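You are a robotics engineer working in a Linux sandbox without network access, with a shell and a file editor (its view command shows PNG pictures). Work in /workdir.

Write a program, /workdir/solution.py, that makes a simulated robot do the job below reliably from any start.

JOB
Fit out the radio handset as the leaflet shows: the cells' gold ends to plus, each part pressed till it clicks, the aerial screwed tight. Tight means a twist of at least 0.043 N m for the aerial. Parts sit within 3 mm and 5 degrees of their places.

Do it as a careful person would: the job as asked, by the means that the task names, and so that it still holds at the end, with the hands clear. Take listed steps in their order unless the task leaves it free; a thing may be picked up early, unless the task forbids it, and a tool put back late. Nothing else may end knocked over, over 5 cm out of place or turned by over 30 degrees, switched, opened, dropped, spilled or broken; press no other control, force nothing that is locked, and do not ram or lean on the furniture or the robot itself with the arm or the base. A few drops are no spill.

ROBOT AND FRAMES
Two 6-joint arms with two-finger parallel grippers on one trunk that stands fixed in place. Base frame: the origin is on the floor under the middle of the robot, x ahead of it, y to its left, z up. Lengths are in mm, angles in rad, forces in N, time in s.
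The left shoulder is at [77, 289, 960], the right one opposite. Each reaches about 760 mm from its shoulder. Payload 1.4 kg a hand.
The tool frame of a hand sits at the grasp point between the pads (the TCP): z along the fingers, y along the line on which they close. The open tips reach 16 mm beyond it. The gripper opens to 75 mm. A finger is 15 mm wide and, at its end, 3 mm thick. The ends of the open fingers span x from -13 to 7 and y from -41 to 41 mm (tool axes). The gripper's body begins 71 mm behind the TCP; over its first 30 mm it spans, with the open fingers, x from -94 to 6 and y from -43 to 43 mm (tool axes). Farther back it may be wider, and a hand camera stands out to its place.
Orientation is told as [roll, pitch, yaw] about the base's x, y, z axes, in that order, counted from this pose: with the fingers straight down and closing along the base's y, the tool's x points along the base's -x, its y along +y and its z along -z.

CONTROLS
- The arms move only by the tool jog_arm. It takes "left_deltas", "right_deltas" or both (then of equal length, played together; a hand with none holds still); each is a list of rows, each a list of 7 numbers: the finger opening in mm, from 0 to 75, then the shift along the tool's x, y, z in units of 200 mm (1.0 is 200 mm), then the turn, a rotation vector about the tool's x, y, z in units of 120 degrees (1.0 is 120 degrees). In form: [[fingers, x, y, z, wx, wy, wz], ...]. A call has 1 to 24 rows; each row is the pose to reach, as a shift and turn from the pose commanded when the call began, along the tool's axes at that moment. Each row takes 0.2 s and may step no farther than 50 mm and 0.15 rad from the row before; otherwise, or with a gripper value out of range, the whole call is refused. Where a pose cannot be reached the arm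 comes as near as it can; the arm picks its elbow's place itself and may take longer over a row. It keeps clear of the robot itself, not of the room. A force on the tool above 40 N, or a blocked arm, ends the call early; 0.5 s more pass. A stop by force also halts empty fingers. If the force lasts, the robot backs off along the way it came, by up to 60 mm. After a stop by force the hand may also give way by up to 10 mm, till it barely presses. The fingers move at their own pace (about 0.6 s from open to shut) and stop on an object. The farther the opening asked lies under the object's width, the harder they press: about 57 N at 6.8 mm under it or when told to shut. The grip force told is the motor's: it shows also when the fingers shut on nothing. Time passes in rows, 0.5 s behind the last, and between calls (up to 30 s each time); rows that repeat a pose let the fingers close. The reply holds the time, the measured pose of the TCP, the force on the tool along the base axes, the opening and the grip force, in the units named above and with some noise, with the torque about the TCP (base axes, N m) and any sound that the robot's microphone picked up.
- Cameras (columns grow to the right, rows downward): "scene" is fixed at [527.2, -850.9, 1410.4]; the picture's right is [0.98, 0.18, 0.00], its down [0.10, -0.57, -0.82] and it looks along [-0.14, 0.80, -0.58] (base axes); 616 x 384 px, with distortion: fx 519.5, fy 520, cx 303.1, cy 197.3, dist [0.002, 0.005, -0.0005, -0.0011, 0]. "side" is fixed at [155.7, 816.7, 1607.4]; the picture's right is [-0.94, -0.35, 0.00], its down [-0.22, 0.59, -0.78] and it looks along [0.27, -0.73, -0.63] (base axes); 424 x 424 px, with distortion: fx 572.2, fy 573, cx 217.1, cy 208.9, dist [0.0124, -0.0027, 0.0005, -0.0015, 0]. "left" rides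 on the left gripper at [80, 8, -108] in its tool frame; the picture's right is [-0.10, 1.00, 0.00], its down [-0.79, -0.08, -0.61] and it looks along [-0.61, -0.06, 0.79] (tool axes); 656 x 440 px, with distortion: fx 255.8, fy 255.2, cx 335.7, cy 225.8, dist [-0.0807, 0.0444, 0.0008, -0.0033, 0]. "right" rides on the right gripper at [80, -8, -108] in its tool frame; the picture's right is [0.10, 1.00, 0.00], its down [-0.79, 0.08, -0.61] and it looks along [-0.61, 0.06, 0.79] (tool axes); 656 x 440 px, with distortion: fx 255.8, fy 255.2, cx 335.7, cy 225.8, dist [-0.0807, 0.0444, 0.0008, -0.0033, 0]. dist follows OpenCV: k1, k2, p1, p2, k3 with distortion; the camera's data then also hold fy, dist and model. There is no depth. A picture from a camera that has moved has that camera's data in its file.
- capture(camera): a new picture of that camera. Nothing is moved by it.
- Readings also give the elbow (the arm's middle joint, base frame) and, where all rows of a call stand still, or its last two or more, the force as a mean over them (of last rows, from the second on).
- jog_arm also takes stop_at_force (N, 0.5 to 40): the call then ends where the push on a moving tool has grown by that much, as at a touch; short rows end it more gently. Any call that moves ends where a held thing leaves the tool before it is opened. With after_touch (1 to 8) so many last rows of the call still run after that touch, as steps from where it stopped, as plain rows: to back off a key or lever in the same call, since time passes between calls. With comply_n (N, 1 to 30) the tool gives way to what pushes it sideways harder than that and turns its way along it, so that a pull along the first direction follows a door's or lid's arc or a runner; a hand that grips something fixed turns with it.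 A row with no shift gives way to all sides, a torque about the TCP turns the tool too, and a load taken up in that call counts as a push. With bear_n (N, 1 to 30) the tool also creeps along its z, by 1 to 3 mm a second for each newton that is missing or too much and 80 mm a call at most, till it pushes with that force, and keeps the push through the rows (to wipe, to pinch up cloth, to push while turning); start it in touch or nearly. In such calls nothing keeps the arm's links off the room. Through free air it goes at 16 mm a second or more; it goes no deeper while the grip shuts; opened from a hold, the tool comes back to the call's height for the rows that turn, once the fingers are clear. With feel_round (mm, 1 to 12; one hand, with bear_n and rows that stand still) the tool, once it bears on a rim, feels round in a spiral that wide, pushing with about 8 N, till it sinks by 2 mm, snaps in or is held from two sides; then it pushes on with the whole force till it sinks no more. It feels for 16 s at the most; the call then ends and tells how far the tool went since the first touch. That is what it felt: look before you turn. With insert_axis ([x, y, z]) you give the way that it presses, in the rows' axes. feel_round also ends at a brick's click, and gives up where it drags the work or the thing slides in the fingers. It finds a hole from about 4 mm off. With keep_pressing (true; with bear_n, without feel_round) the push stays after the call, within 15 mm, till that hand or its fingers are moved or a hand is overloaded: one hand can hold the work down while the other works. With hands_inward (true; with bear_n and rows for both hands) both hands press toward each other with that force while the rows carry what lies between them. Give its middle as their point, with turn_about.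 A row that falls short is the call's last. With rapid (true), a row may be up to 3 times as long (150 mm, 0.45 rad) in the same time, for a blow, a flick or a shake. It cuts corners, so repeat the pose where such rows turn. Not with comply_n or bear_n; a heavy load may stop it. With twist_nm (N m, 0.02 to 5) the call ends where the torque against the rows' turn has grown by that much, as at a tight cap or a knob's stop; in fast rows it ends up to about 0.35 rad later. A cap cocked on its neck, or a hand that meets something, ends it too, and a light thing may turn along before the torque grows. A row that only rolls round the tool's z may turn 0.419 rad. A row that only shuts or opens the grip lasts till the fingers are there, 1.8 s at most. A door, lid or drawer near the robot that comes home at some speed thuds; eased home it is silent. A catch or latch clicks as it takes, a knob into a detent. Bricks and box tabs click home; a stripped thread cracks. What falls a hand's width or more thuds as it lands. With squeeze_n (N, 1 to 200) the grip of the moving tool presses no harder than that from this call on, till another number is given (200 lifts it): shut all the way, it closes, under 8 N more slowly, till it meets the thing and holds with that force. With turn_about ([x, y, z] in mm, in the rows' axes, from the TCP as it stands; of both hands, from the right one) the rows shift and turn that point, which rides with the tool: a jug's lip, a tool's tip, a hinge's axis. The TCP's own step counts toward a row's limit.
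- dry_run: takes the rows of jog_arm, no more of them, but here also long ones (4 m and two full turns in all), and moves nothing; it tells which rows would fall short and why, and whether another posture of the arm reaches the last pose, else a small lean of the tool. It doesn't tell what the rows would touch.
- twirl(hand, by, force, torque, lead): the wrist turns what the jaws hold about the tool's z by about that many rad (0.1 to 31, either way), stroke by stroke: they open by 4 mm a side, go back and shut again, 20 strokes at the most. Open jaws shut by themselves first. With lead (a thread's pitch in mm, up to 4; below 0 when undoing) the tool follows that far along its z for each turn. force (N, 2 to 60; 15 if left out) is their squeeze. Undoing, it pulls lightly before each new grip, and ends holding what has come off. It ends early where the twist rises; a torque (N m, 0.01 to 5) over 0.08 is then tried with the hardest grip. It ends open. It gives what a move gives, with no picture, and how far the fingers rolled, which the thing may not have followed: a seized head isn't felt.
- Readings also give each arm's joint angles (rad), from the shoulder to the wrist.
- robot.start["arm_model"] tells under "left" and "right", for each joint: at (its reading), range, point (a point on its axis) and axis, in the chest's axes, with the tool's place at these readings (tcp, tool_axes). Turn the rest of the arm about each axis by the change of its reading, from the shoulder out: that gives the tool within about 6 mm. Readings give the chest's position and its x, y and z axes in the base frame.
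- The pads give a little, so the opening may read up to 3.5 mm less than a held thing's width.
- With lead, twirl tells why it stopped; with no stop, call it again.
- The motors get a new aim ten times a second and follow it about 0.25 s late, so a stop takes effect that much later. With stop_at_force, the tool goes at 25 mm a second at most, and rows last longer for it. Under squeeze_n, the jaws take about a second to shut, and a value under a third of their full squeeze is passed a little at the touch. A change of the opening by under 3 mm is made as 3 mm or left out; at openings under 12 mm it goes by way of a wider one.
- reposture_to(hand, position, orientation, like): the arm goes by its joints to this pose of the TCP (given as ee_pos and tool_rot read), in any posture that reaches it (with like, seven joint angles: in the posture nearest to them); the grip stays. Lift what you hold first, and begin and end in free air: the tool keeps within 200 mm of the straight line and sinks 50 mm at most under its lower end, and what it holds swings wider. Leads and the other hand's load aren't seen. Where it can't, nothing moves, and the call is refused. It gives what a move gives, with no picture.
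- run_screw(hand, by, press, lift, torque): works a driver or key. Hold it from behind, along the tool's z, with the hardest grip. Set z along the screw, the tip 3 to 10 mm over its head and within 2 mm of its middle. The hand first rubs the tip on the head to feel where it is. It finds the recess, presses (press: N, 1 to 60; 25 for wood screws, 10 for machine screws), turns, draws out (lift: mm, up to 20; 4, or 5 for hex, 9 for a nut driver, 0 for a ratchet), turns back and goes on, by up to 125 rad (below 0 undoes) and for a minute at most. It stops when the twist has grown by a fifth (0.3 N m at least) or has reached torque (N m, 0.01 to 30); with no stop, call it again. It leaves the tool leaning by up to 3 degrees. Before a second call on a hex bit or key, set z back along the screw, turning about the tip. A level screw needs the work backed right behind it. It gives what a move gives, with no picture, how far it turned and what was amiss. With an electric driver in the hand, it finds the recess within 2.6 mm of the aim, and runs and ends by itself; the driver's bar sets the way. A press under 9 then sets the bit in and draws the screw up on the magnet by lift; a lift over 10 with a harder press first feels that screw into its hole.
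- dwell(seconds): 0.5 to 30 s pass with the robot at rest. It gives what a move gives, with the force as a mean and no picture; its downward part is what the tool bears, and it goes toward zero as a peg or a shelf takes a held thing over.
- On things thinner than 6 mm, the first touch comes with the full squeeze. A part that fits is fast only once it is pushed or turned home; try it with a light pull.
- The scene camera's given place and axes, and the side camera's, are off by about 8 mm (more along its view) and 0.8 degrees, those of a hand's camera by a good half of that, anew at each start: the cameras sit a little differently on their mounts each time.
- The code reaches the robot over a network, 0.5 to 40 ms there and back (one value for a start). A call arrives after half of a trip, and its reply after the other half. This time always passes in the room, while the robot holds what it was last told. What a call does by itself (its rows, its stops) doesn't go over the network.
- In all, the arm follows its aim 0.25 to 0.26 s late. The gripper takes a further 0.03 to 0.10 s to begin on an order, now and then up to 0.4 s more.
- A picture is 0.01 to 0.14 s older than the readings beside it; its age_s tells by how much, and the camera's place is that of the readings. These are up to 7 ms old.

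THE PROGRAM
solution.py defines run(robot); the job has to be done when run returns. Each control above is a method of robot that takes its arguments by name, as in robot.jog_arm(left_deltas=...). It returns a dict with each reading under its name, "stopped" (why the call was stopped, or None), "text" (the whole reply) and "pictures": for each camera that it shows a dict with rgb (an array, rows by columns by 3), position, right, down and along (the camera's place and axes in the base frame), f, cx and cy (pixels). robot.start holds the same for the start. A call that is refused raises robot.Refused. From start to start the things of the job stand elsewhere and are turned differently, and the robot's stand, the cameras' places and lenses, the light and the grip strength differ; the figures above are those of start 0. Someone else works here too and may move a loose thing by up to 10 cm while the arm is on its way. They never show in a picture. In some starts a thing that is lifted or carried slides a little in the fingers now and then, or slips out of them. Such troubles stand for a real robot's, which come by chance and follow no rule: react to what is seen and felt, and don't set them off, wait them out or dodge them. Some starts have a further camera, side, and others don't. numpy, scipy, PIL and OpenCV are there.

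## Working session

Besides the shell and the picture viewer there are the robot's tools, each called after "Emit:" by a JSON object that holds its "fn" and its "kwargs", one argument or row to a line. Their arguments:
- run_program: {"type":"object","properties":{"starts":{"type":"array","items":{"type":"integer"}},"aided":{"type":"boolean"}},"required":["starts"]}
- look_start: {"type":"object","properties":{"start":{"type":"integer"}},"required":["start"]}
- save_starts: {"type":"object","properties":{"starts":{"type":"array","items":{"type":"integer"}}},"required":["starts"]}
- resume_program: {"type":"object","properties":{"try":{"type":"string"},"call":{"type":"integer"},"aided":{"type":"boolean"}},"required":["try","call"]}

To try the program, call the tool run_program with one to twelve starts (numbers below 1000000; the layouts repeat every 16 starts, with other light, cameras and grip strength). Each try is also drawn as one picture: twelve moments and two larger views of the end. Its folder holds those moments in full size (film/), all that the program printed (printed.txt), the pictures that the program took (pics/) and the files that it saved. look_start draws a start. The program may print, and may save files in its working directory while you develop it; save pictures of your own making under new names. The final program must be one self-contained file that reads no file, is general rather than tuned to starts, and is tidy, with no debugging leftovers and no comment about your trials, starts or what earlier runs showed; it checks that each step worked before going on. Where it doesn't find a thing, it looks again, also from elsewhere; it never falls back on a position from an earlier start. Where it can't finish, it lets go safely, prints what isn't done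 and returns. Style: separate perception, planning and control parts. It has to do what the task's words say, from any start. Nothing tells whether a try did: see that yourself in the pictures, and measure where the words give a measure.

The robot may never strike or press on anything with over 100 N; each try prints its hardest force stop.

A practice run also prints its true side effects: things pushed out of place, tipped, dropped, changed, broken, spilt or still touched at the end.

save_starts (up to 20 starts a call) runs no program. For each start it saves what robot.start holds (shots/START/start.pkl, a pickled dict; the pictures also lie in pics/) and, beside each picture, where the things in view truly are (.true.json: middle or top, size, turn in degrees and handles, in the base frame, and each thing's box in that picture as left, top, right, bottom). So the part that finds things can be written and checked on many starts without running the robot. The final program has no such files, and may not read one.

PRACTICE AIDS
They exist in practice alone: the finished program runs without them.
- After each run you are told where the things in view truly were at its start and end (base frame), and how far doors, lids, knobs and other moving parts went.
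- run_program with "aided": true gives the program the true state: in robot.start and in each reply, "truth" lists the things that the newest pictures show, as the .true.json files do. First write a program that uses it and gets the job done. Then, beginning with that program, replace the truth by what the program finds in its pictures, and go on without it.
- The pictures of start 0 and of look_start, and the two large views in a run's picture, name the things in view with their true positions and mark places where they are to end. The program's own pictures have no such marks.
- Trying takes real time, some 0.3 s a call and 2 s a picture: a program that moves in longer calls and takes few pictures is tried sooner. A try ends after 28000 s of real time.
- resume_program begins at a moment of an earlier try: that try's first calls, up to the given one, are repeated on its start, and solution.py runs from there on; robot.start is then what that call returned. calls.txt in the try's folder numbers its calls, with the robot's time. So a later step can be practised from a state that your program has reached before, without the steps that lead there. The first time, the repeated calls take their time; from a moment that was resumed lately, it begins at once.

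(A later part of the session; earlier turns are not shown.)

```bash
cd /workdir && cat src/23_outline.py src/24_hand.py src/25_calibration.py src/26_parts.py src/27_room.py
```

```text
# ======================================================================================
# Perception: outlines of the parts
# ======================================================================================

def lathe(*rings):
    """Points of a round solid about z, from the heights and radii of its rings."""
    angles = np.linspace(0, 2 * np.pi, 28, endpoint=False)
    return np.vstack([np.stack([r * np.cos(angles), r * np.sin(angles), np.full(len(angles), z)], -1)
                      for z, r in rings])


def block(*spans):
    """Corners of a box from its span along each axis."""
    return np.array(list(itertools.product(*spans)), float)


def outline(view, T, pieces):
    """Points on the visible outline of convex pieces at pose T.

    Yields for each piece its colour, the points in the part's frame, their pixels, and the
    outward directions in the picture."""
    shown = [view.project(apply(T, points)) for _, points in pieces]
    corners = [cv2.convexHull(p.astype(np.float32), returnPoints=False)[:, 0] for p in shown]
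    hulls = [p[c].astype(np.float32) for p, c in zip(shown, corners)]
    for index, (colour, points) in enumerate(pieces):
        ring = np.append(corners[index], corners[index][0])
        sides = np.diff(shown[index][ring], axis=0)
        run = np.append(0, np.cumsum(np.linalg.norm(sides, axis=1)))
        count = int(np.clip(run[-1] / 3, 12, 70))
        at = (np.arange(count) + 0.5) * run[-1] / count
        places = np.stack([np.interp(at, run, points[ring, k]) for k in range(3)], -1)
        outward = unit(sides[np.clip(np.searchsorted(run, at) - 1, 0, len(sides) - 1)][:, ::-1] * (1, -1))
        pixels = view.project(apply(T, places))
        keep = view.inside(pixels, 4)
        for hull in hulls[:index] + hulls[index + 1:]:
            keep &= [cv2.pointPolygonTest(hull, tuple(p), True) < -1 for p in (pixels + 1.5 * outward).tolist()]
        keep &= view.sample(view.hidden, pixels[None])[0] == 0
        if keep.any():
            yield colour, places[keep], pixels[keep], outward[keep]


def edge_offsets(view, colour, pixels, outward, reach):
    """How far out from each pixel a patch of this colour ends; NaN where it does not nearby."""
    steps = np.arange(-reach - 2, reach + 2.1, 0.5)
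    inside = view.sample(view.mask(colour), pixels[:, None] + outward[:, None] * steps[:, None]) > 127
    ends = inside[:, :-5] & inside[:, 2:-3] & ~inside[:, 3:-2] & ~inside[:, 5:]
    middles = steps[2:-3] + 0.25
    offsets, found = middles[np.where(ends, np.abs(middles), np.inf).argmin(1)], ends.any(1)
    window = np.linspace(-2.5, 2.5, 11)
    for _ in range(3):
        rgb = view.sample(view.rgb, pixels[:, None] + outward[:, None] * (offsets[:, None] + window)[..., None])
        beyond = rgb[:, -2:].mean(1, keepdims=True)
        contrast = rgb[:, :2].mean(1, keepdims=True) - beyond
        strength = np.maximum((contrast ** 2).sum(-1), 1e-6)
        share = np.clip(((rgb - beyond) * contrast).sum(-1) / strength, 0, 1)
        offsets = offsets + 5.5 * (share.mean(1) - 0.5)
    return np.where(found & (strength[:, 0] > 0.03), offsets, np.nan)


def fit_outline(views, pieces, guess, prior, reach, slack=0.01):
    """Moves a part from a guessed pose till its outline meets the edges in the views.

    prior is the information on a twist in the axes of the views' frame, about the part's origin;
    reach is how many mm the guess may be off, slack by how many the views may disagree. Returns
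    the pose, the share of the outline that met an edge less the share that lies within a larger
    patch, and the information gained."""
    anchor = pose(position=guess[:3, 3])
    zooms = [view.focal[0] / np.linalg.norm(view.pose[:3, 3] - guess[:3, 3]) for view in views]
    prior = linalg.block_diag(prior, spread(slack * np.repeat(zooms, 2)))

    def moved(xs):
        return anchor @ twist(xs[..., :6]) @ inverse(anchor) @ guess

    x = np.zeros(len(prior))
    for millimetres in (reach, reach / 2, 1.5, 1.0):
        edges, sought, spilt = [], 0, 0
        for index, (view, zoom) in enumerate(zip(views, zooms)):
            own = slice(6 + 2 * index, 8 + 2 * index)
            for colour, places, pixels, outward in outline(view, moved(x), pieces):
                pixels = pixels + x[own]
                offsets = edge_offsets(view, colour, pixels, outward, np.ceil(max(2.0, millimetres * zoom)))
                good = ~np.isnan(offsets)
                edges.append((view, own, places[good], (pixels + offsets[:, None] * outward)[good], outward[good]))
                sought += len(good)
                spilt += (view.sample(view.mask(colour), (pixels + 3 * outward)[None])[0][~good] > 127).sum()
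        if sum(len(edge[2]) for edge in edges) < 8:
            return guess, 0.0, np.zeros((6, 6))

        def residuals(xs):
            poses = moved(xs)
            return np.hstack([((view.project(apply(poses, places)) + xs[:, None, own] - pixels) * outward).sum(-1)
                              for view, own, places, pixels, outward in edges]) / 0.5

        steps = [0.01] * 3 + [1e-4] * 3 + [0.01] * (len(x) - 6)
        x, information, errors = robust_fit(residuals, x, steps, prior, rounds=3)
    match = ((np.abs(errors) < 2.5).sum() - spilt) / sought
    return moved(x), match, information[:6, :6]


# ======================================================================================
# Perception: the hand's own shape, in the tool's frame
# ======================================================================================

TIP = 15.3
# sections of a finger: z, x of its back and of its front, thickness
FINGER = np.array([[TIP, -4.9, 6.1, 2.9], [0.0, -18.5, 6.5, 5.0], [-13.0, -29.0, 7.0, 7.4], [-20.0, -35.0, 7.0, 9.8],
                   [-38.0, -55.0, 7.0, 17.0], [-55.0, -88.0, 7.0, 24.0], [-71.0, -90.0, 7.0, 24.5]])
PALM = block((-94, 8), (-47, 47), (-101, -60))


def hand_mask(view, mount, opening, margin=2):
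    """255 where the hand fills the picture of its own camera."""
    mask = np.zeros(view.grey.shape, np.uint8)
    sections = [block((back, front), (opening / 2, opening / 2 + thick), (z,)) for z, back, front, thick in FINGER]
    solids = [np.vstack(pair) * (1, sign, 1) for pair in itertools.pairwise(sections) for sign in (1, -1)]
    for solid in solids + [PALM]:
        corners = view.pixels(apply(inverse(mount), solid))
        cv2.fillConvexPoly(mask, cv2.convexHull(np.int32(np.round(corners))), 255)
    mask[int(corners[:, 1].min()) + 60:] = 255
    return cv2.dilate(mask, np.ones((2 * margin + 1,) * 2, np.uint8))


# ======================================================================================
# Perception: where the hands truly are
# ======================================================================================

BACKLASH = np.array([3.4, 1.0, 0.3, 0.8, 1.8, 1.1]) / 1000
WRIST_SAG = 0.009
# the end of the finger on the tool's +y side, with y counted from its pad
FINGER_END = np.array([[6.1, 0.1, 15.3], [6.1, 2.9, 15.3], [-4.9, 0.1, 15.3], [-18.5, 0.1, 0.0],
                       [7.0, 0.1, -13.0], [7.0, 7.2, -13.0]])


class ArmModel:
    """Turns an arm's motor angles into the true poses of its tool and camera."""

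    # how large the errors of the joints' zeros, of the camera's mount and of the arm's base tend to be
    DOUBTS = ([0.025, 0.012, 0.012, 0.05, 0.05, 0.06] + [4, 4, 4, 0.007, 0.007, 0.007]
              + [2, 2, 2, 0.012, 0.012, 1e-5])

    def __init__(self, side, told_mount, errors=np.zeros(18)):
        foot = pose(position=ARM_BASE * (1, SIDES[side], 1))
        self.side, self.told_mount, self.errors, self.zeros = side, told_mount, errors, errors[..., :6]
        self.mount = told_mount @ twist(errors[..., 6:12])
        self.base = foot @ twist(errors[..., 12:]) @ inverse(foot)

    @staticmethod
    def bending(q, drive):
        """How far the links lie from their motors, which last drove them in these directions."""
        sag = WRIST_SAG * np.sin(q[..., 1:4].sum(-1, keepdims=True)) * np.eye(6)[3]
        return sag - BACKLASH * drive

    def joints(self, motors, drive):
        return motors + self.zeros + self.bending(motors, drive)

    def motors(self, joints, drive=0.0):
        return joints - self.zeros - self.bending(joints, drive)

    def tool(self, joints):
        return self.base @ forward(self.side, joints)

    def camera(self, motors, drive):
        return self.tool(self.joints(motors, drive)) @ self.mount

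    def solve(self, tool):
        return backward(self.side, inverse(self.base) @ tool)

    def room(self, joints):
        return joint_room(self.motors(joints))


# a posture, and the camera's pose toward the handset with the information on it
Sighting = collections.namedtuple("Sighting", "side motors drive camera information")
# a posture, and the direction in which its camera saw the middle of one of the parts
Bearing = collections.namedtuple("Bearing", "side motors drive ray part")


def weigher(information, sigmas):
    """Matrix that scales an error to standard deviations, given further independent noise."""
    return np.linalg.cholesky(np.linalg.inv(np.linalg.inv(information + 1e-6 * np.eye(6))
                                            + np.diag(np.square(sigmas)))).T


def measure_mount(view, mount, opening):
    """The camera's pose in the tool frame by the finger ends in a view, and the information on it."""
    finger = FINGER_END + (0, opening / 2, 0)
    view.pose = np.eye(4)
    tool, met, information = fit_outline([view], [("black", finger), ("black", finger * (1, -1, 1))],
                                         inverse(mount), spread([5] * 3, [0.01] * 3), 8)
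    return (tool, information) if met > 0.4 else None


def calibrate(models, sightings, fingers, bearings=(), parts=()):
    """Fits the arms' errors to their views of the handset, of their own fingers and of loose parts.

    parts holds each part's rough place, with its height counted from the table. Returns the new
    models, the handset's pose and the median misfit in standard deviations."""
    def columns(records, side):
        return [np.array(column) for column in zip(*(r[1:] for r in records if r.side == side))]

    rough = np.array([models[s.side].camera(s.motors, s.drive) @ inverse(s.camera) for s in sightings])
    rough = pose(position=np.median(rough[:, :3, 3], 0)) @ turn(Z, np.angle(np.exp(1j * heading_of(rough)).sum()))
    sightings = [s._replace(information=weigher(s.information, [0.3] * 3 + [0.001] * 3)) for s in sightings]
    parts = np.reshape(parts, (-1, 3))

    def unpack(xs):
        handset = rough @ pose(position=xs[..., :3]) @ turn(Z, xs[..., 3])
        return handset, {side: ArmModel(side, models[side].told_mount, xs[..., 4 + 18 * k:22 + 18 * k])
                         for k, side in enumerate(SIDES)}

    def residuals(xs):
        (handset, fitted), out = unpack(xs[:, None]), []
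        places = parts + xs[:, 40:].reshape(len(xs), -1, 3) + handset[..., 2:3, 3] * Z
        for side, model in fitted.items():
            if seen := columns(sightings, side):
                misfit = untwist(inverse(handset @ seen[2]) @ model.camera(*seen[:2]))
                out.append(seen[3] @ misfit[..., None])
            if seen := columns(bearings, side):
                local = apply(inverse(model.camera(*seen[:2])), places[:, seen[3], None])[:, :, 0]
                out.append(np.cross(unit(local), seen[2]) / 0.004)
            if fingers.get(side):
                tool, information = fingers[side]
                misfit = untwist(pose(position=-tool[:3, 3]) @ inverse(pose(tool[:3, :3]) @ model.mount))
                out.append(misfit @ weigher(information, [0.15] * 3 + [0.003] * 3).T)
        return np.hstack([errors.reshape(len(xs), -1) for errors in out])

    sigmas = np.array([50, 50, 50, 0.2] + 2 * ArmModel.DOUBTS + [30, 30, 0.7] * len(parts))
    x, _, errors = robust_fit(residuals, 0 * sigmas, 1e-4 * sigmas, spread(sigmas), rounds=12)
    handset, fitted = unpack(x)
    return fitted, handset, np.median(np.abs(errors))


def place_handset(view, camera, information, rough, doubt):
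    """The pose of the flat-lying handset in the frame of a view, from the camera's pose toward it."""
    weights = weigher(information, [0.02] * 3 + [1e-4] * 3)

    def residuals(xs):
        return untwist(inverse(rough @ twist(xs) @ camera) @ view.pose) @ weights.T

    prior = spread([doubt, doubt, min(doubt, 2.0), 0.006, 0.006, doubt / 150])
    first = untwist(inverse(rough) @ view.pose @ inverse(camera))
    return rough @ twist(robust_fit(residuals, first, [0.01] * 3 + [1e-4] * 3, prior, rounds=5)[0])


# ======================================================================================
# Perception: the loose parts. A part's frame lies at its middle, turned like the handset's
# when the part is in its seat.
# ======================================================================================

class Kind:
    """A sort of thing: its convex, coloured pieces and the ways it can rest on a level top."""

    def __init__(self, name, pieces, rests, axis=None):
        self.name, self.pieces, self.axis = name, pieces, axis
        self.points = np.vstack([points for _, points in pieces])
        self.half = np.abs(self.points).max(0)
        self.rests = [shift(z=-apply(T, self.points)[:, 2].min()) @ T for T in rests]

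    def foot(self, T):
        return apply(T, self.points)[..., 2].min(-1)


def lying(points):
    return points[:, [2, 0, 1]]


def knob(colour):
    return Kind(colour + " knob", [(colour, lathe((-10.1, 7.2), (9.0, 7.2))),
                                   (colour, lathe((4.9, 8.75), (9.3, 8.75), (10.1, 7.95)))],
                [np.eye(4), turn(X, np.pi), turn(X, np.pi / 2 - 0.1)], Z)


CELL = Kind("cell", [("green", lying(lathe((-24.5, 7), (8, 7)))), ("gold", lying(lathe((8, 7), (24.5, 7))))],
            [np.eye(4)], X)
COVER = Kind("cover", [("black", block((-32.4, 32.4), (-26.9, 26.9), (-11.25, 11.25)))], [np.eye(4)])
CRYSTAL = Kind("crystal", [("orange", block((-8, 8), (-4, 4), (-12, 12)))],
               [turn(X, np.pi / 2), np.eye(4), turn(Y, np.pi / 2)])
RED_KNOB, BLUE_KNOB = knob("red"), knob("blue")
AERIAL = Kind("aerial", [("dark", lathe((-50, 7.25), (-23.8, 7.25), (-20.5, 3.5))),
                         ("dark", lathe((44.3, 3.3), (49, 3.3), (50, 2.3)))],
              [np.eye(4), turn(X, np.pi / 2 + 0.055)], Z)
HOLDER = Kind("holder", [("wood", block((-38, 38), (-75, 75), (-4, 4)))], [np.eye(4)])


def showing(view, colour, points):
    """For each point 1 where the view shows this colour, 0 where another, NaN where nothing."""
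    pixels = view.project(points).reshape(-1, 2)
    inside = view.inside(pixels)
    columns, rows = np.int32(np.where(inside[:, None], pixels + 0.5, 0)).T
    seen = inside & (view.hidden[rows, columns] == 0)
    return np.where(seen, view.mask(colour)[rows, columns] / 255, np.nan).reshape(points.shape[:-1])


def mean_seen(values, axis):
    """Mean of the values that are not NaN, taken lower where they are few."""
    return np.nansum(values, axis) / (np.isfinite(values).sum(axis) + 0.3)


def blob_spots(views, kind, table):
    """Places where the views agree on a patch as coloured and as large as the kind's first piece."""
    colour, points = kind.pieces[0]
    sizes = np.sort(np.ptp(points, axis=0))
    least, most = 0.3 * sizes[0] * sizes[1], 2.6 * sizes[1] * sizes[2]
    heights, tracks = table + np.arange(2.0, 70.0, 3.0), []
    for view in views:
        _, _, stats, middles = cv2.connectedComponentsWithStats(view.mask(colour) & ~view.hidden)
        areas, middles = stats[1:, 4][stats[1:, 4] > 15], middles[1:][stats[1:, 4] > 15]
        if len(areas):
            track = np.stack([view.on_level(middles, height) for height in heights], 1)
            local = apply(inverse(view.pose), track[:, 3])
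            areas = areas * local[:, 2] ** 3 / np.linalg.norm(local, axis=1) / view.focal.prod()
            tracks += list(track[(areas > least) & (areas < most) & (np.linalg.norm(local, axis=1) < 700)])
    if not tracks:
        return []
    tracks = np.array(tracks)
    agreed = mean_seen(np.array([showing(view, colour, tracks) for view in views]), 0)
    weights = (agreed >= agreed.max(1, keepdims=True) - 0.03) * np.exp(-(heights - table) / 30)
    places = (tracks * weights[..., None]).sum(1) / weights.sum(1, keepdims=True)
    places, spots = places[agreed.max(1) > 0.55], []
    while len(places):
        near = np.linalg.norm(places[:, None] - places, axis=-1) < 6 + 0.25 * sizes[2]
        group = near[near.sum(1).argmax()]
        spots.append(np.median(places[group], 0))
        places = places[~group]
    return spots


def clear_views(views, kind, T, count=8):
    """The nearest views in which most of a thing at pose T would show."""
    points = apply(T, kind.points)
    views = [view for view in views if np.isfinite(showing(view, kind.pieces[0][0], points)).mean() > 0.6]
    return sorted(views, key=lambda view: np.linalg.norm(view.pose[:3, 3] - T[:3, 3]))[:count]


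def filling(views, kind, poses):
    """How well the kind's colours fill its shape at each of these poses."""
    shares = []
    for colour, points in kind.pieces:
        points = points[::max(1, len(points) // 12)]
        inner = np.vstack([points.mean(0) + share * (points - points.mean(0)) for share in (0.4, 0.8)])
        shares.append(mean_seen(np.array([showing(view, colour, apply(poses, inner)) for view in views]), (0, 2)))
    return 0.5 * (np.mean(shares, 0) + np.min(shares, 0))


def settled(kind, T, levels):
    """The nearest pose in which the thing rests on one of these levels, if there is one nearby."""
    for rest, level in itertools.product(kind.rests, levels):
        up, wanted = T[2, :3], rest[2, :3]
        if kind.axis is None:
            wanted = np.abs(wanted) * np.where(up < 0, -1, 1)
        else:
            along = wanted @ kind.axis
            wanted = along * kind.axis + np.sqrt(max(1 - along ** 2, 0)) * unit(up - (up @ kind.axis) * kind.axis)
        if up @ wanted > np.cos(0.13) and T[2, 3] - level - rest[2, 3] < 4:
            level_pose = T @ turn(np.cross(wanted, up), 1.0)
            level_pose[2, 3] = level + rest[2, 3]
            return level_pose
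    return None


def refine_part(views, kind, guess, levels):
    """Fits a part that lies about at the guessed pose. Returns its pose and how well it matched."""
    views, reach = clear_views(views, kind, guess), max(6.0, 0.25 * kind.half[:2].max())
    if not views:
        return guess, 0.0
    T, met, _ = fit_outline(views, kind.pieces, guess, spread([reach, reach, 2.0], [0.05, 0.05, 0.3]), reach, 1.0)
    level_pose = settled(kind, T, levels)
    if level_pose is not None:
        T, met, _ = fit_outline(views, kind.pieces, level_pose, spread([3, 3, 0.3], [0.003, 0.003, 0.1]), 3.0, 1.0)
    return T, met * min(1.0, filling(views, kind, T[None])[0] / 0.75)


def guesses(views, kind, spot, rest, levels):
    """The likeliest poses of a thing that rests in a given way with its first piece near a spot."""
    upright = kind.axis is not None and abs(rest[2, :3] @ kind.axis) > 0.9
    turns = turn(Z, np.linspace(0, 2 * np.pi, 1 if upright else 36, endpoint=False))
    turned = pose(position=spot) @ turns @ pose(rest[:3, :3]) @ pose(position=-kind.pieces[0][1].mean(0))
    lifts = np.array(levels) - kind.foot(turned[0])
    for lift in [*lifts[(lifts > -12) & (lifts < 14)], *[0.0] * int(lifts.max() < -3)]:
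        poses = pose(position=block((-3, 0, 3), (-3, 0, 3), (lift,)))[:, None] @ turned
        fills = filling(views, kind, poses.reshape(-1, 4, 4)).reshape(poses.shape[:2])
        best = fills.max(0).argmax()
        for k in [best, (best + 9) % 36] if kind.axis is None else [best]:
            if fills[:, k].max() > max(0.45, fills.max() - 0.15):
                yield poses[fills[:, k].argmax(), k]


def find_parts(views, kind, levels, least=0.45):
    """Poses of all things of a kind in the views, the best match first; levels start with the table's."""
    found = []
    for spot in blob_spots(views, kind, levels[0]):
        near = clear_views(views, kind, pose(position=spot))
        for index, rest in enumerate(kind.rests if near else ()):
            fits = [refine_part(views, kind, guess, levels) for guess in guesses(near, kind, spot, rest, levels)]
            found += [(T, met - 0.04 * (index > 0)) for T, met in fits]
    kept = []
    for T, met in sorted(found, key=lambda fit: -fit[1]):
        if met > least and all(np.linalg.norm((T - other)[:3, 3]) > 13 for other, _ in kept):
            kept.append((T, met))
    return kept


def bearing_of(view, kind, T):
    """The direction in which a view shows the middle of a part that lies about at pose T, or None."""
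    if not clear_views([view], kind, T):
        return None
    T, match, _ = fit_outline([view], kind.pieces, T, spread([4, 4, 2], [0.003, 0.003, 0.02]), 8.0)
    return unit(apply(inverse(view.pose), T[:3, 3])) if match > 0.6 else None


# ======================================================================================
# Perception: what else stands on the table
# ======================================================================================

Box = collections.namedtuple("Box", "pose half")


def spanned(T, *spans):
    """The box with these spans along the axes of a pose."""
    spans = np.array(spans, float)
    return Box(T @ pose(position=spans.mean(1)), np.ptp(spans, axis=1) / 2)


def textured_points(views):
    """Places of the marks that two views have in common."""
    sift, matcher, marked, points = cv2.SIFT_create(700), cv2.BFMatcher(), [], [np.zeros((0, 3))]
    for view in views:
        marks, looks = sift.detectAndCompute(np.uint8(np.clip(200 * view.grey, 0, 255)), ~view.hidden)
        if len(marks) > 2:
            marked.append((view.pose[:3, 3], unit(view.rays([m.pt for m in marks]) @ view.pose[:3, :3].T), looks))
    for (eye, rays, looks), (other_eye, other_rays, other_looks) in itertools.combinations(marked, 2):
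        pairs = np.array([(a.queryIdx, a.trainIdx) for a, b in matcher.knnMatch(looks, other_looks, k=2)
                          if a.distance < 0.75 * b.distance], int).reshape(-1, 2)
        u, v, base = rays[pairs[:, 0]], other_rays[pairs[:, 1]], other_eye - eye
        cosine = (u * v).sum(1)
        sine2 = np.maximum(1 - cosine ** 2, 1e-9)
        near, far = (u @ base - cosine * (v @ base)) / sine2, (cosine * (u @ base) - v @ base) / sine2
        first, second = eye + near[:, None] * u, other_eye + far[:, None] * v
        good = (sine2 > 0.03) & (np.minimum(near, far) > 80) & (near < 800) & (np.linalg.norm(first - second, axis=1) < 5)
        points.append((first + second)[good] / 2)
    return np.vstack(points)


def find_leaflet(views, table, rng):
    """A box round the leaflet that leans back behind the parts, or None if none shows."""
    points = textured_points(views)
    points = points[(points[:, 2] > table + 12) & (points[:, 2] < table + 320)]
    points = points[np.unique(np.round(points / 6), axis=0, return_index=True)[1]]
    if len(points) < 30:
        return None
    corners = points[rng.integers(len(points), size=(3, 3000))]
    normals = unit(np.cross(corners[1] - corners[0], corners[2] - corners[0]))
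    near = np.abs(normals @ points.T - (normals * corners[0]).sum(1, keepdims=True)) < 4
    support = near.sum(1) * (np.linalg.norm(normals[:, :2], axis=1) > 0.7)
    if support.max() < max(30, 0.1 * len(points)):
        return None
    near = near[support.argmax()]
    for _ in range(3):
        middle = points[near].mean(0)
        normal = np.linalg.svd(points[near] - middle, full_matrices=False)[2][2]
        near = np.abs((points - middle) @ normal) < 5
    normal = normal * np.sign(normal[2])
    along = unit(np.cross(Z, normal))
    up = np.cross(normal, along)
    left, right = np.percentile((points[near] - middle) @ along, (1, 99))
    more = max(45.0, 440 - (right - left))
    foot = pose(np.column_stack([along, up, normal]), middle + up * (table - middle[2]) / up[2])
    return spanned(foot, (left - more, right + more), (0, 320), (-80, 3))


def find_clutter(views, table, known):
    """Boxes round the low things that are not among the known boxes."""
    step = 5.0
    xs, ys = np.arange(100, 850, step), np.arange(-800, 600, step)
    grid = np.stack([*np.meshgrid(xs, ys, indexing="ij"), np.full((len(xs), len(ys)), table + 10)], -1)
    taken = 1 - np.array([showing(view, "pale", grid) for view in views])
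    taken = (mean_seen(taken, 0) > 0.8) & (np.isfinite(taken).sum(0) > 2)
    for box in known:
        taken &= (np.abs(apply(inverse(box.pose), grid)) > box.half + 14).any(-1)
    labels, count = ndimage.label(ndimage.binary_opening(taken, np.ones((3, 3))))
    boxes = []
    for label in range(1, count + 1):
        middle, size, angle = cv2.minAreaRect(np.float32(grid[labels == label][:, :2]))
        if max(size) < 170:
            boxes.append(Box(shift(*middle, table + 18) @ turn(Z, np.radians(angle)), np.append(size, 28) / 2 + 4))
    return boxes
```

```bash
cd /workdir && cat src/30_survey.py src/31_clearance.py src/32_holds.py src/40_arm.py
```

```text
# ======================================================================================
# Planning: where to look from
# ======================================================================================

LEVERS = np.array([450.0, 450.0, 380.0, 260.0, 240.0, 220.0])  # mm that the hand sweeps for each rad


def hand_pose(position, heading=0.0, lean=0.0, bank=0.0):
    """Tool pose with the camera behind a heading and the fingers leaning toward it from straight down."""
    return pose(position=position) @ turn(Z, heading) @ turn(Y, -lean) @ turn(X, bank) @ pose(FINGERS_DOWN)


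def park_pose(side):
    return hand_pose((320.0, 310.0 * SIDES[side], 1085.0), lean=0.55)


def survey_poses(side):
    """High poses that together show the table in front of an arm."""
    sign = SIDES[side]
    return [hand_pose((x, sign * y, z), sign * heading, lean) for x, y, z, heading, lean in (
        (400, 190, 1010, 0.0, 0.6), (385, 170, 975, 0.0, 0.25), (310, 150, 965, 0.0, 0.0),
        (310, 20, 965, -0.2, 0.1), (385, 30, 975, -0.2, 0.3), (405, 60, 990, -0.2, 0.55))]


def calibration_postures(model, handset, count, rng):
    """Postures as unlike each other as may be that show the whole handset from a safe height."""
    tries = 6000
    places = handset[:3, 3] + rng.uniform((-170, -150, 175), (15, 150, 240), (tries, 3))
    poses = hand_pose(places, rng.uniform(-np.pi, np.pi, tries), rng.uniform(-0.5, 0.7, tries),
                      rng.uniform(-0.45, 0.45, tries))
    q, cameras = model.solve(poses), poses @ model.mount
    seen = apply(inverse(cameras) @ handset, block((-75, 75), (-40, 45), (FACE,)))
    slopes = seen[..., :2] / seen[..., 2:]
    good = ((model.room(q) > 0.15) & (np.abs(slopes[..., 0]).max(1) < 1.0) & (slopes[..., 1].min(1) > -0.8)
            & (slopes[..., 1].max(1) < -0.08) & (cameras[:, 2, 3] > handset[2, 3] + 210)
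            & (cameras[:, 0, 3] < handset[0, 3] + 40) & (SIDES[model.side] * places[:, 1] > -130))
    distance = np.linalg.norm(cameras[:, :3, 3] - handset[:3, 3], axis=1)
    q = q[good][np.argsort(distance[good])[:150]]
    if len(q) == 0:
        return q
    marks, chosen = np.column_stack([q[:, 0], q[:, 1:4].sum(1), q[:, 4], q[:, 5] / 2]), [0]
    while len(chosen) < min(count, len(q)):
        chosen.append(np.linalg.norm(marks[:, None] - marks[chosen], axis=-1).min(1).argmax())
    return q[chosen][np.argsort(q[chosen, 5])]


# ======================================================================================
# Planning: the things on the table, and how near the arm comes to them
# ======================================================================================

# spans of the solids that make up the handset
HANDSET_SOLIDS = ([((-85, 85), (-56, 56), (0, FACE)), ((-51.5, -28.5), (33.5, 48.5), (FACE, 38)),
                   ((-9, 9), (31, 49), (FACE, 34)), ((-3, 3), (37, 43), (FACE, 42))]
                  + [span for x in (-1, 1) for span in (
                      ((60 * x - 11, 60 * x + 11), (-19, 3), (FACE, 37)),
                      ((60 * x - 3, 60 * x + 3), (-11, -5), (FACE, 54)),
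                      ((28 * x - 2, 28 * x + 2), (-45, 3), (FACE, 46)),
                      ((18.5 * x - 3, 18.5 * x + 3), (-46, 4), (FACE, 40)),
                      ((10 * x - 1.5, 10 * x + 1.5), (-28.5, -13.5), (FACE, 41)))])


class Part:
    """A part of the job: its seat in the handset's frame, and where it lies while it is loose."""

    def __init__(self, name, kind, seat, travel):
        self.name, self.kind, self.seat, self.travel = name, kind, seat, travel
        self.pose, self.seated, self.fitted = None, False, False


def job_parts():
    """The parts in the leaflet's order, each with the way it travels from its seat's mouth to home."""
    return [Part("first cell", CELL, shift(-0.3, -6, 41), 12.0), Part("second cell", CELL, shift(-0.3, -36, 41), 12.0),
            Part("cover", COVER, shift(0, -21, 41.25), 17.0), Part("crystal", CRYSTAL, shift(-40, 41, 43), 7.0),
            Part("red knob", RED_KNOB, shift(-60, -8, 54.1), 10.0),
            Part("blue knob", BLUE_KNOB, shift(60, -8, 54.1), 10.0), Part("aerial", AERIAL, shift(0, 40, 84), 8.0)]


class World:
    """What is known about the table."""

    def __init__(self, handset):
        self.handset, self.table, self.parts = handset, handset[2, 3], job_parts()
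        self.holder, self.fixtures, self.ground = None, [], None

    @property
    def levels(self):
        return self.table, self.table + 2 * HOLDER.half[2]

    def place_of(self, part):
        return self.handset @ part.seat if part.seated else part.pose

    def boxes(self, without=None):
        boxes = [spanned(self.handset, *spans) for spans in HANDSET_SOLIDS] + self.fixtures
        if self.holder is not None:
            boxes += [Box(self.holder, HOLDER.half), spanned(self.holder, (-27, 27), (-48, 48), (0, 15))]
        return boxes + [Box(self.place_of(part), part.kind.half) for part in self.parts
                        if part is not without and self.place_of(part) is not None]


def finger_balls():
    """Centres and radii of balls that fill the finger on the tool's +y side, y counted from its pad."""
    balls = []
    for z, count in ((13.8, 4), (10.0, 4), (5.5, 4), (0.0, 4), (-7.0, 4), (-16.0, 4), (-27.0, 4), (-41.0, 4), (-58.0, 4)):
        back, front, thick = (np.interp(-z, -FINGER[:, 0], column) for column in FINGER[:, 1:].T)
        balls += [(x, thick / 2, z, thick / 2) for x in np.linspace(back + thick / 2, front - thick / 2, count)]
    return np.array(balls)


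FINGER_BALLS = finger_balls()
# the gripper's body, its motor and its camera
BODY_BALLS = np.array([(x, y, -86, 20) for x in (-8, -44, -80) for y in (-32, 0, 32)]
                      + [(-44, 0, -125, 38), (-44, 0, -166, 42), (15, 0, -130, 22), (50, 0, -128, 22), (88, 0, -118, 32)])


def hand_balls(opening):
    finger = FINGER_BALLS + (0, opening / 2, 0, 0)
    return np.vstack([finger, finger * (1, -1, 1, 1), BODY_BALLS])


def part_balls(kind):
    """Balls that fill a part, in its own frame."""
    radius = min(kind.half.min(), 8.0)
    spots = block(*(np.linspace(radius - half, half - radius, int(half / radius + 0.5)) for half in kind.half))
    return np.column_stack([spots, np.full(len(spots), radius)])


def arm_balls(model, q, balls):
    """Centres and radii of balls that ride with the tool, and of some along the forearm."""
    frames = [model.base @ frame for frame in link_poses(model.side, q)]
    elbow, knuckle, wrist = (frame[..., :3, 3] for frame in frames[2:5])
    links = np.stack([wrist, knuckle, (2 * knuckle + elbow) / 3, (knuckle + 2 * elbow) / 3], -2)
    return np.concatenate([apply(frames[-1], balls[:, :3]), links], -2), np.append(balls[:, 3], [45, 45, 55, 55])


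def clearance(centres, radii, boxes, most=40.0):
    """For each set of balls the least distance to any of the boxes."""
    least = np.full(centres.shape[:-2], most)
    low, high = (centres - radii[:, None]).min(-2), (centres + radii[:, None]).max(-2)
    for box in boxes:
        extent = np.abs(box.pose[:3, :3]) @ box.half + most
        near = ((low < box.pose[:3, 3] + extent) & (high > box.pose[:3, 3] - extent)).all(-1)
        beyond = np.abs(apply(inverse(box.pose), centres[near])) - box.half
        distance = np.sqrt((np.maximum(beyond, 0) ** 2).sum(-1)) + np.minimum(beyond.max(-1), 0) - radii
        least[near] = np.minimum(least[near], distance.min(-1))
    return least


def height_over(centres, radii, level):
    return (centres[..., 2] - radii).min(-1) - level


def free_path(model, start, goal, balls, world, boxes):
    """Joint angles of a low way from start to goal that keeps clear of the boxes, or None."""
    def stations(q):
        T = model.tool(q)
        home = unit((ARM_BASE * (1, SIDES[model.side], 1) - T[:3, 3]) * (1, 1, 0))
        steps = np.array([up * Z + back * home for up in (0, 20, 40, 65, 95, 135, 190) for back in (0, 50, 120)])
        qs = model.solve(pose(position=steps) @ T)
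        return qs[(model.room(qs) > 0.03) | (steps == 0).all(1)]

    def cost(a, b, count):
        a, b = np.broadcast_arrays(a, b)
        way = np.linspace(a, b, count, axis=-2)
        centres, radii = arm_balls(model, way, balls)
        gap = np.minimum(clearance(centres, radii, boxes), height_over(centres, radii, world.table))
        from_ends = np.minimum(*(np.linalg.norm((way - end) * LEVERS, axis=-1) for end in (start, goal)))
        lack = np.maximum(np.minimum(least_gap + 0.3 * from_ends, 20.0) - gap, 0).max(-1)
        rise = (centres[..., :len(balls), 2].min(-1) - world.table).mean(-1)
        return np.linalg.norm((b - a) * LEVERS, axis=-1) * (1 + rise / 200) + 60 * lack + 1e4 * (lack > 9)

    centres, radii = arm_balls(model, np.array([start, goal]), balls)
    least_gap = min(clearance(centres, radii, boxes).min(), height_over(centres, radii, world.table).min())
    first, last = stations(start), stations(goal)
    count = int(np.linalg.norm((goal - start) * LEVERS) / 35) + 5
    total = cost(start, first, 6)[:, None] + cost(first[:, None], last, count) + cost(last, goal, 6)
    if total.min() > 1e4:
        return None
    i, j = np.unravel_index(total.argmin(), total.shape)
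    return np.array([first[i], last[j], goal])


# ======================================================================================
# Planning: how to hold a part, and by way of which resting places it gets to its seat
# ======================================================================================

# the tool's pose in the part's frame, the width between the pads, and what speaks against it
Hold = collections.namedtuple("Hold", "tool width cost")
FINGER_GAP = 6.0
RELAY_COST = 6.0
HOPELESS = 1e3


def pinches(width, headings, leans, spots, depths):
    """Holds whose fingertips reach so many mm beyond a spot; earlier spots and depths are better."""
    return [Hold(hand_pose(spot, heading, lean) @ shift(-0.6, 0, depth - TIP), width, 0.4 * (i + j))
            for heading in np.radians(headings) for lean in np.radians(leans)
            for (i, spot), (j, depth) in itertools.product(enumerate(spots), enumerate(depths))]


def turns_about(axis, count):
    return turn(axis, np.linspace(0, 2 * np.pi, count, endpoint=False))


ANY_LEAN, SOME_LEAN = np.arange(-180, 180, 10), np.arange(-30, 61, 10)
KNOB_HOLDS = pinches(17.5, [0], ANY_LEAN, [(0, 0, 6.5)], [7, 3.5])
HOLDS = {
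    CELL: (pinches(14, [0, 180], SOME_LEAN, [(0, 0, 0)], [4.5, 3, 2])
           + pinches(50, [90, 270], [0], [(0, 0, 0)], [3, 1.5])),
    COVER: (pinches(53.8, [0, 180], SOME_LEAN, [(0, 0, 3)], [7])
            + pinches(64.8, [90, 270], SOME_LEAN, [(0, 0, 3)], [7])),
    CRYSTAL: (pinches(16, [90], np.arange(-90, 90, 7.5), [(0, 0, 6)], [4, 2, 0])
              + [hold._replace(tool=turn(X, np.pi / 2) @ hold.tool)
                 for hold in pinches(24, [0], SOME_LEAN, [(0, 0, 0)], [2, 0])]),
    RED_KNOB: KNOB_HOLDS,
    BLUE_KNOB: KNOB_HOLDS,
    AERIAL: pinches(14.5, [0], np.arange(-130, 131, 10), [(0, 0, -29)], [4, 2]),
}
# the turns of a part that make no difference to it
SYMMETRIES = {
    CELL: turns_about(X, 36),
    COVER: turns_about(Z, 2),
    CRYSTAL: np.concatenate([turns_about(Z, 2), turns_about(Z, 2) @ turn(X, np.pi)]),
    RED_KNOB: turns_about(Z, 24),
    BLUE_KNOB: turns_about(Z, 24),
    AERIAL: turns_about(Z, 24),
}


def pose_costs(model, tools, opening, world, boxes):
    """What speaks against bringing the tool down to each of these poses."""
    costs = np.full(tools.shape[:-2], HOPELESS)
    slant = np.pi - tilt_of(tools)
    usable = slant < 1.15
    q = model.solve(tools[usable])
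    room = np.minimum(model.room(q), model.room(model.solve(shift(z=35) @ tools[usable] @ shift(z=3))) + 0.02)
    centres, radii = arm_balls(model, q[room > 0.06], hand_balls(opening))
    usable[usable], room = room > 0.06, room[room > 0.06]
    radii = radii + np.clip(0.5 * (radii - 2.5), 0, 4)
    gap = np.minimum(clearance(centres, radii, boxes, 5.0), 3 * height_over(centres, radii, world.table) + 0.5)
    costs[usable] = np.where(gap > 0, 0.1 / (room - 0.03) + 1.5 * slant[usable] ** 2 + 1.5 / (np.abs(gap) + 0.5), HOPELESS)
    return costs


def hold_costs(model, kind, places, holds, spread_by, world, boxes):
    """For each place and hold: the least cost over the part's symmetries, and the tool's pose for it."""
    tools = places[:, None, None] @ SYMMETRIES[kind] @ np.array([hold.tool for hold in holds])[:, None]
    costs, widths = np.zeros(tools.shape[:3]), np.array([hold.width for hold in holds])
    for width in set(widths):
        opening = min(width + spread_by, WIDE_OPEN)
        costs[:, widths == width] = pose_costs(model, tools[:, widths == width], opening, world, boxes)
    best = costs.argmin(-1)
    return costs.min(-1), np.take_along_axis(tools, best[..., None, None, None], 2)[:, :, 0]


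def resting_places(world, part, count=5):
    """Poses in which a part may be put down for a new grip, on free spots between the other things."""
    kind, hull = part.kind, cv2.convexHull(np.float32(world.ground))
    (left, right), (near, far) = np.sort([hull[:, 0].min(0), hull[:, 0].max(0)], 0).T
    spots = block(np.arange(left, right, 10), np.arange(near, far, 10), (world.table + 8,))
    spots = spots[[cv2.pointPolygonTest(hull, spot, True) > 8 for spot in spots[:, :2].tolist()]]
    size = np.array([np.linalg.norm(kind.half[:2])])
    gap = clearance(spots[:, None], size, world.boxes(without=part), 60.0)
    spots, gap = spots[gap > 14], gap[gap > 14]
    stretch = np.linalg.norm(spots[:, None, :2] - ARM_BASE[:2] * ((1, 1), (1, -1)), axis=-1)
    to_seat = np.linalg.norm(spots - (world.handset @ part.seat)[:3, 3], axis=1)
    worth = gap - 0.5 * np.maximum(stretch.max(1) - 470, 0) - 0.05 * to_seat
    chosen = []
    while len(chosen) < count and len(spots):
        chosen.append(spots[worth.argmax()])
        keep = np.linalg.norm(spots - chosen[-1], axis=1) > 55
        spots, worth = spots[keep], worth[keep]
    if kind.axis is Z:
        rests = [kind.rests[0]] + [T @ kind.rests[2] for T in turns_about(Z, 8) if kind is not AERIAL]
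    else:
        headings = turn(Z, np.radians(np.arange(0, 360 if kind is CELL else 180, 22.5)))
        rests = [T @ rest for T in headings for rest in kind.rests[:2]]
    return np.array([shift(x, y, world.table) @ rest for x, y, _ in chosen for rest in rests]).reshape(-1, 4, 4)


class Route:
    """The cheapest series of grips that brings a loose part to its seat."""

    def __init__(self, models, world, part):
        self.models, self.world, self.part = models, world, part
        self.holds, self.boxes = HOLDS[part.kind], world.boxes(without=part)
        self.hold_cost = np.array([hold.cost for hold in self.holds])
        self.seat_cost = {side: self.seating(side, self.holds)[0][0] for side in models}

    def costs(self, side, places, holds, spread_by=2 * FINGER_GAP):
        return hold_costs(self.models[side], self.part.kind, places, holds, spread_by, self.world, self.boxes)

    def seating(self, side, holds):
        """Costs and tool poses for the seat; the last few mm may be left to a later push."""
        seat = self.world.handset @ shift(z=0.25 * self.part.travel) @ self.part.seat
        costs, tools = self.costs(side, seat[None], holds, 5.0)
        return 1.5 * costs, shift(z=-0.25 * self.part.travel) @ tools

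    def relays(self):
        """Resting places, what it costs to go on from each, and each arm's costs for each hold there."""
        places = resting_places(self.world, self.part)
        costs = {side: self.costs(side, places, self.holds)[0] for side in self.models}
        onward = np.full(len(places), HOPELESS)
        for _ in range(3):
            onward = RELAY_COST + np.min([(costs[side] + self.hold_cost + self.finish(side, costs, onward)).min(1)
                                          for side in costs], 0)
        return places, onward, costs

    def finish(self, side, costs, onward):
        return np.minimum(self.seat_cost[side], (costs[side] + onward[:, None]).min(0, initial=HOPELESS))

    def grip(self, avoid=()):
        """Cost, arm, hold and tool pose for taking the part where it lies; None if there is no way."""
        taking = {side: self.costs(side, self.part.pose[None], self.holds) for side in self.models}
        for side, T in avoid:
            like = np.linalg.norm((taking[side][1] - T)[..., :3, :3], axis=(-2, -1)) < 0.3
            taking[side][0][like] += 2.0
        totals = {side: taking[side][0][0] + self.hold_cost + self.seat_cost[side] for side in taking}
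        if min(total.min() for total in totals.values()) > RELAY_COST + 6:
            _, onward, costs = self.relays
            totals = {side: taking[side][0][0] + self.hold_cost + self.finish(side, costs, onward) for side in taking}
        side = min(totals, key=lambda side: totals[side].min())
        best = totals[side].argmin()
        if totals[side][best] >= HOPELESS:
            return None
        return totals[side][best], side, self.holds[best], taking[side][1][0, best]

    def destination(self, side, hold):
        """Whether the part in this hold goes to its seat now, and the tool's pose; None if it can go nowhere."""
        costs, tools = self.seating(side, [hold])
        options = [(costs[0, 0], True, tools[0, 0])]
        if costs[0, 0] > RELAY_COST + 4:
            places, onward, _ = self.relays
            costs, tools = self.costs(side, places, [hold])
            options += zip(costs[:, 0] + onward, itertools.repeat(False), tools[:, 0])
        cost, *choice = min(options, key=lambda option: option[0])
        return choice if cost < HOPELESS else None


# ======================================================================================
# Control: one arm
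# ======================================================================================

FRICTION = np.array([9.0, 28.0, 18.0, 16.0, 15.0, 13.0]) / 1000    # how far a moving joint trails its aim
STIFFNESS = np.array([80.0, 80.0, 80.0, 10.0, 10.0, 10.0]) * 1000  # N mm per rad
RUN_UP = np.array([14.0, 25.0, 22.0, 25.0, 28.0, 25.0]) / 1000     # joint travel that makes a stroke repeatable
WIDE_OPEN = 75.0


class Trouble(Exception):
    """A step did not go as it should."""


class Arm:
    """An arm with its gripper and camera. It is aimed joint by joint, ahead of its friction."""

    def __init__(self, robot, side):
        self.robot, self.side, self.opening = robot, side, WIDE_OPEN
        self.clicks, self.whites, self.stroke_bias = 0, [], np.zeros((2, 6))
        self._read(robot.start)
        self.aim, self.drive, self.aim_known = self.motors, np.zeros(6), False
        picture = robot.start["pictures"].get(side) or robot.capture(camera=side)["pictures"][side]
        self.model = ArmModel(side, inverse(forward(side, self.motors)) @ View(picture).pose)

    def _read(self, reply):
        side, self.reply = self.side, reply
        rotation = Rotation.from_euler("xyz", reply[side + "_tool_rot"]).as_matrix() @ FINGERS_DOWN
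        self.motors = backward(side, pose(rotation, reply[side + "_ee_pos"]))
        self.width = reply[side + "_width"]
        self.force = np.array(reply.get(side + "_mean force", reply[side + "_force"]), float)
        self.clicks += any(word in str(reply.get("heard", "")) for word in ("snap", "click"))

    @property
    def joints(self):
        return self.model.joints(self.motors, self.drive)

    @property
    def tool(self):
        return self.model.tool(self.joints)

    def reach(self, T):
        """Joint angles for a true tool pose."""
        q = self.model.solve(T)
        if np.min(self.model.room(q)) < 0.01:
            raise Trouble("a pose is out of reach")
        return q

    def look(self):
        picture = self.robot.capture(camera=self.side)["pictures"][self.side]
        self.whites.append(white_of(picture))
        view = View(picture, np.median(self.whites, 0))
        view.pose, view.hidden = self.tool @ self.model.mount, hand_mask(view, self.model.mount, self.width)
        return view

    def regain_aim(self):
        """After a stop the robot's aim is no longer known: sets it anew where the tool is."""
        T = forward(self.side, self.motors)
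        angles = Rotation.from_matrix(T[:3, :3] @ FINGERS_DOWN).as_euler("xyz")
        self.aim = self.motors
        try:
            self._read(self.robot.reposture_to(hand=self.side, position=T[:3, 3].tolist(), orientation=angles.tolist(),
                                               like=np.insert(self.motors, 2, 0.0).tolist()))
            self.aim_known = True
        except self.robot.Refused:
            self.aim_known = False

    def play(self, aims, opening=None, **options):
        """Sends motor aims as rows, with further rows between those that lie far apart."""
        self.opening = self.opening if opening is None else float(np.clip(opening, 0, WIDE_OPEN))
        way = [self.aim]
        for aim in aims:
            step = jacobian(self.side, (aim + way[-1]) / 2) @ (aim - way[-1])
            count = int(max(np.linalg.norm(step[:3]) / 38, np.linalg.norm(step[3:]) / 0.12)) + 1
            way += list(np.linspace(way[-1], aim, count + 1)[1:])
        for first in range(1, len(way), 24):
            part, before = np.array(way[first:first + 24]), self.motors
            deltas = untwist(inverse(forward(self.side, self.aim)) @ forward(self.side, part))
            rows = np.insert(deltas / np.repeat([200, np.radians(120)], 3), 0, self.opening, axis=1)
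            self._read(self.robot.jog_arm(**{self.side + "_deltas": rows.tolist()}, **options))
            self.aim = part[-1]
            moved = np.abs(self.motors - before) > 0.004
            self.drive = np.where(moved | (len(part) > 5), np.tanh((self.aim - self.motors) / 0.003), self.drive)
            if self.reply["stopped"] or any("out of reach" in key for key in self.reply):
                self.aim, self.aim_known = self.motors, False
                raise Trouble("the %s arm stopped: %s" % (self.side, self.reply["stopped"] or "out of reach"))

    def follow(self, path, opening=None, step=45.0):
        """Moves through joint angles, at most step mm a row and slower toward the end."""
        if not self.aim_known:
            self.regain_aim()
        path = np.vstack([self.joints, path])
        run = np.append(0, np.cumsum(np.linalg.norm(np.diff(path, axis=0) * LEVERS, axis=1) + 1e-6))
        share = np.linspace(0, 1, int(1.4 * run[-1] / step) + 4)
        at = run[-1] * (1 - (1 - share) ** 1.4)
        way = np.stack([np.interp(at, run, column) for column in path.T], -1)
        drive = np.tanh(np.diff(way, axis=0) / np.diff(at)[:, None] * run[-1] / 0.004)
        aims = self.model.motors(way[1:], drive) + 0.85 * FRICTION * drive
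        self.play([*aims, aims[-1]], opening)

    def glide(self, T, opening=None, step=15.0):
        """Moves the tool along a straight line."""
        self.follow(self.reach(blend(self.tool, T, np.linspace(0, 1, 9)[1:])), opening, step)

    def grip(self, opening, **options):
        self.play([self.aim] * 3, opening, **options)

    def slopes(self, q, point):
        """Shift of a point of the tool, and the tool's turn, for each joint."""
        slopes = jacobian(self.side, q)
        slopes[:3] += np.cross(slopes[3:].T, forward(self.side, q)[:3, :3] @ point).T
        return np.vstack([self.model.base[:3, :3] @ slopes[:3], self.model.base[:3, :3] @ slopes[3:]])

    def rest(self):
        """Aims that leave every joint where it is, held by its friction."""
        return self.motors + 0.3 * FRICTION * self.drive

    def stroke(self, q, run):
        """Backs the joints off by their runs and brings them to q; those without a run rest."""
        signs, drive = np.sign(run), self.drive
        target, slot = self.model.motors(q, signs), (np.int32(signs < 0), np.arange(6))
        back, start, end = (np.where(signs, aim, self.rest()) for aim in (
            target - run + FRICTION * np.tanh((target - run - self.motors) / 0.01), target - run + 0.3 * signs * FRICTION,
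            target + 0.8 * signs * FRICTION - self.stroke_bias[slot]))
        self.play([(self.aim + back) / 2, back, back, *np.linspace(start, end, 5), end, end])
        self.drive = np.where(signs, signs, drive)
        self.stroke_bias[slot] += 0.2 * np.abs(signs) * np.clip(self.motors - target, -0.01, 0.01)

    def run_from_above(self, q, point, height=16.0):
        """Runs for all joints that together bring a point of the tool straight down."""
        slopes, options = self.slopes(q, point)[:3], []
        for signs in block(*[(-1, 1)] * 6):
            steps = slopes * signs * RUN_UP
            more, lack = optimize.nnls(np.vstack([steps, np.eye(6)]), np.append(-height * Z - steps.sum(1), np.zeros(6)))
            options.append((lack + 0.3 * np.maximum(steps[2] * (1 + more), 0).sum(), signs * RUN_UP * (1 + more)))
        return min(options, key=lambda option: option[0])[1]

    def miss(self, T, point):
        return apply(self.tool, point) - apply(T, point)

    def settle(self, T, point, tolerance, tries=3):
        """Brings a point of the tool down to where it lies at pose T, with all joints."""
        q = self.reach(T)
        for _ in range(tries):
            self.stroke(q, self.run_from_above(q, point))
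            if np.linalg.norm(self.miss(T, point)) < tolerance:
                break

    def landing(self, point, level):
        """Where a point of the tool meets a level if the shoulder alone lowers it."""
        place, way = apply(self.tool, point), self.slopes(self.joints, point)[:3, 1]
        return place + way * (level - place[2]) / way[2]

    def trim(self, point, goal, tolerance, tries=8):
        """Swings the wrist till the shoulder alone would lower a point of the tool onto the goal."""
        for _ in range(tries):
            error = (goal - self.landing(point, goal[2]))[:2]
            if np.linalg.norm(error) < tolerance:
                break
            slopes = self.slopes(self.joints, point)[:3]
            steps = np.linalg.solve((slopes[:2, 3:5] - np.outer(slopes[:2, 1] / slopes[2, 1], slopes[2, 3:5])), error)
            needed = np.abs(steps) * np.linalg.norm(slopes[:, 3:5], axis=0) > 0.6 * tolerance
            q, run = self.joints, np.zeros(6)
            q[3:5] += steps
            run[3:5] = needed * RUN_UP[3:5] * np.where(slopes[2, 3:5] > 0, -1, 1)
            self.stroke(q, run)
        return np.linalg.norm((goal - self.landing(point, goal[2]))[:2])

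    def lower(self, point, depth):
        """Lowers a point of the tool by the shoulder alone."""
        start, end = self.rest(), self.rest()
        start[1] = self.motors[1] + 0.7 * FRICTION[1]
        end[1] = self.motors[1] + FRICTION[1] - depth / self.slopes(self.joints, point)[2, 1]
        drive = self.drive
        self.play([*np.linspace(start, end, 5), end])
        self.drive = np.where(np.arange(6) == 1, 1.0, drive)

    def push(self, point, force, ahead=0.0):
        """Bears down on a point of the tool, which may give way by so many mm before the force fades."""
        slopes = self.slopes(self.joints, point)
        way = np.linalg.lstsq(slopes, np.append(-ahead * Z, np.zeros(3)), rcond=None)[0]
        aim = self.motors + way - force * slopes[2] / STIFFNESS
        drive = self.drive
        self.play([*np.linspace(self.aim, aim, 4)[1:], aim])
        self.drive = drive
```

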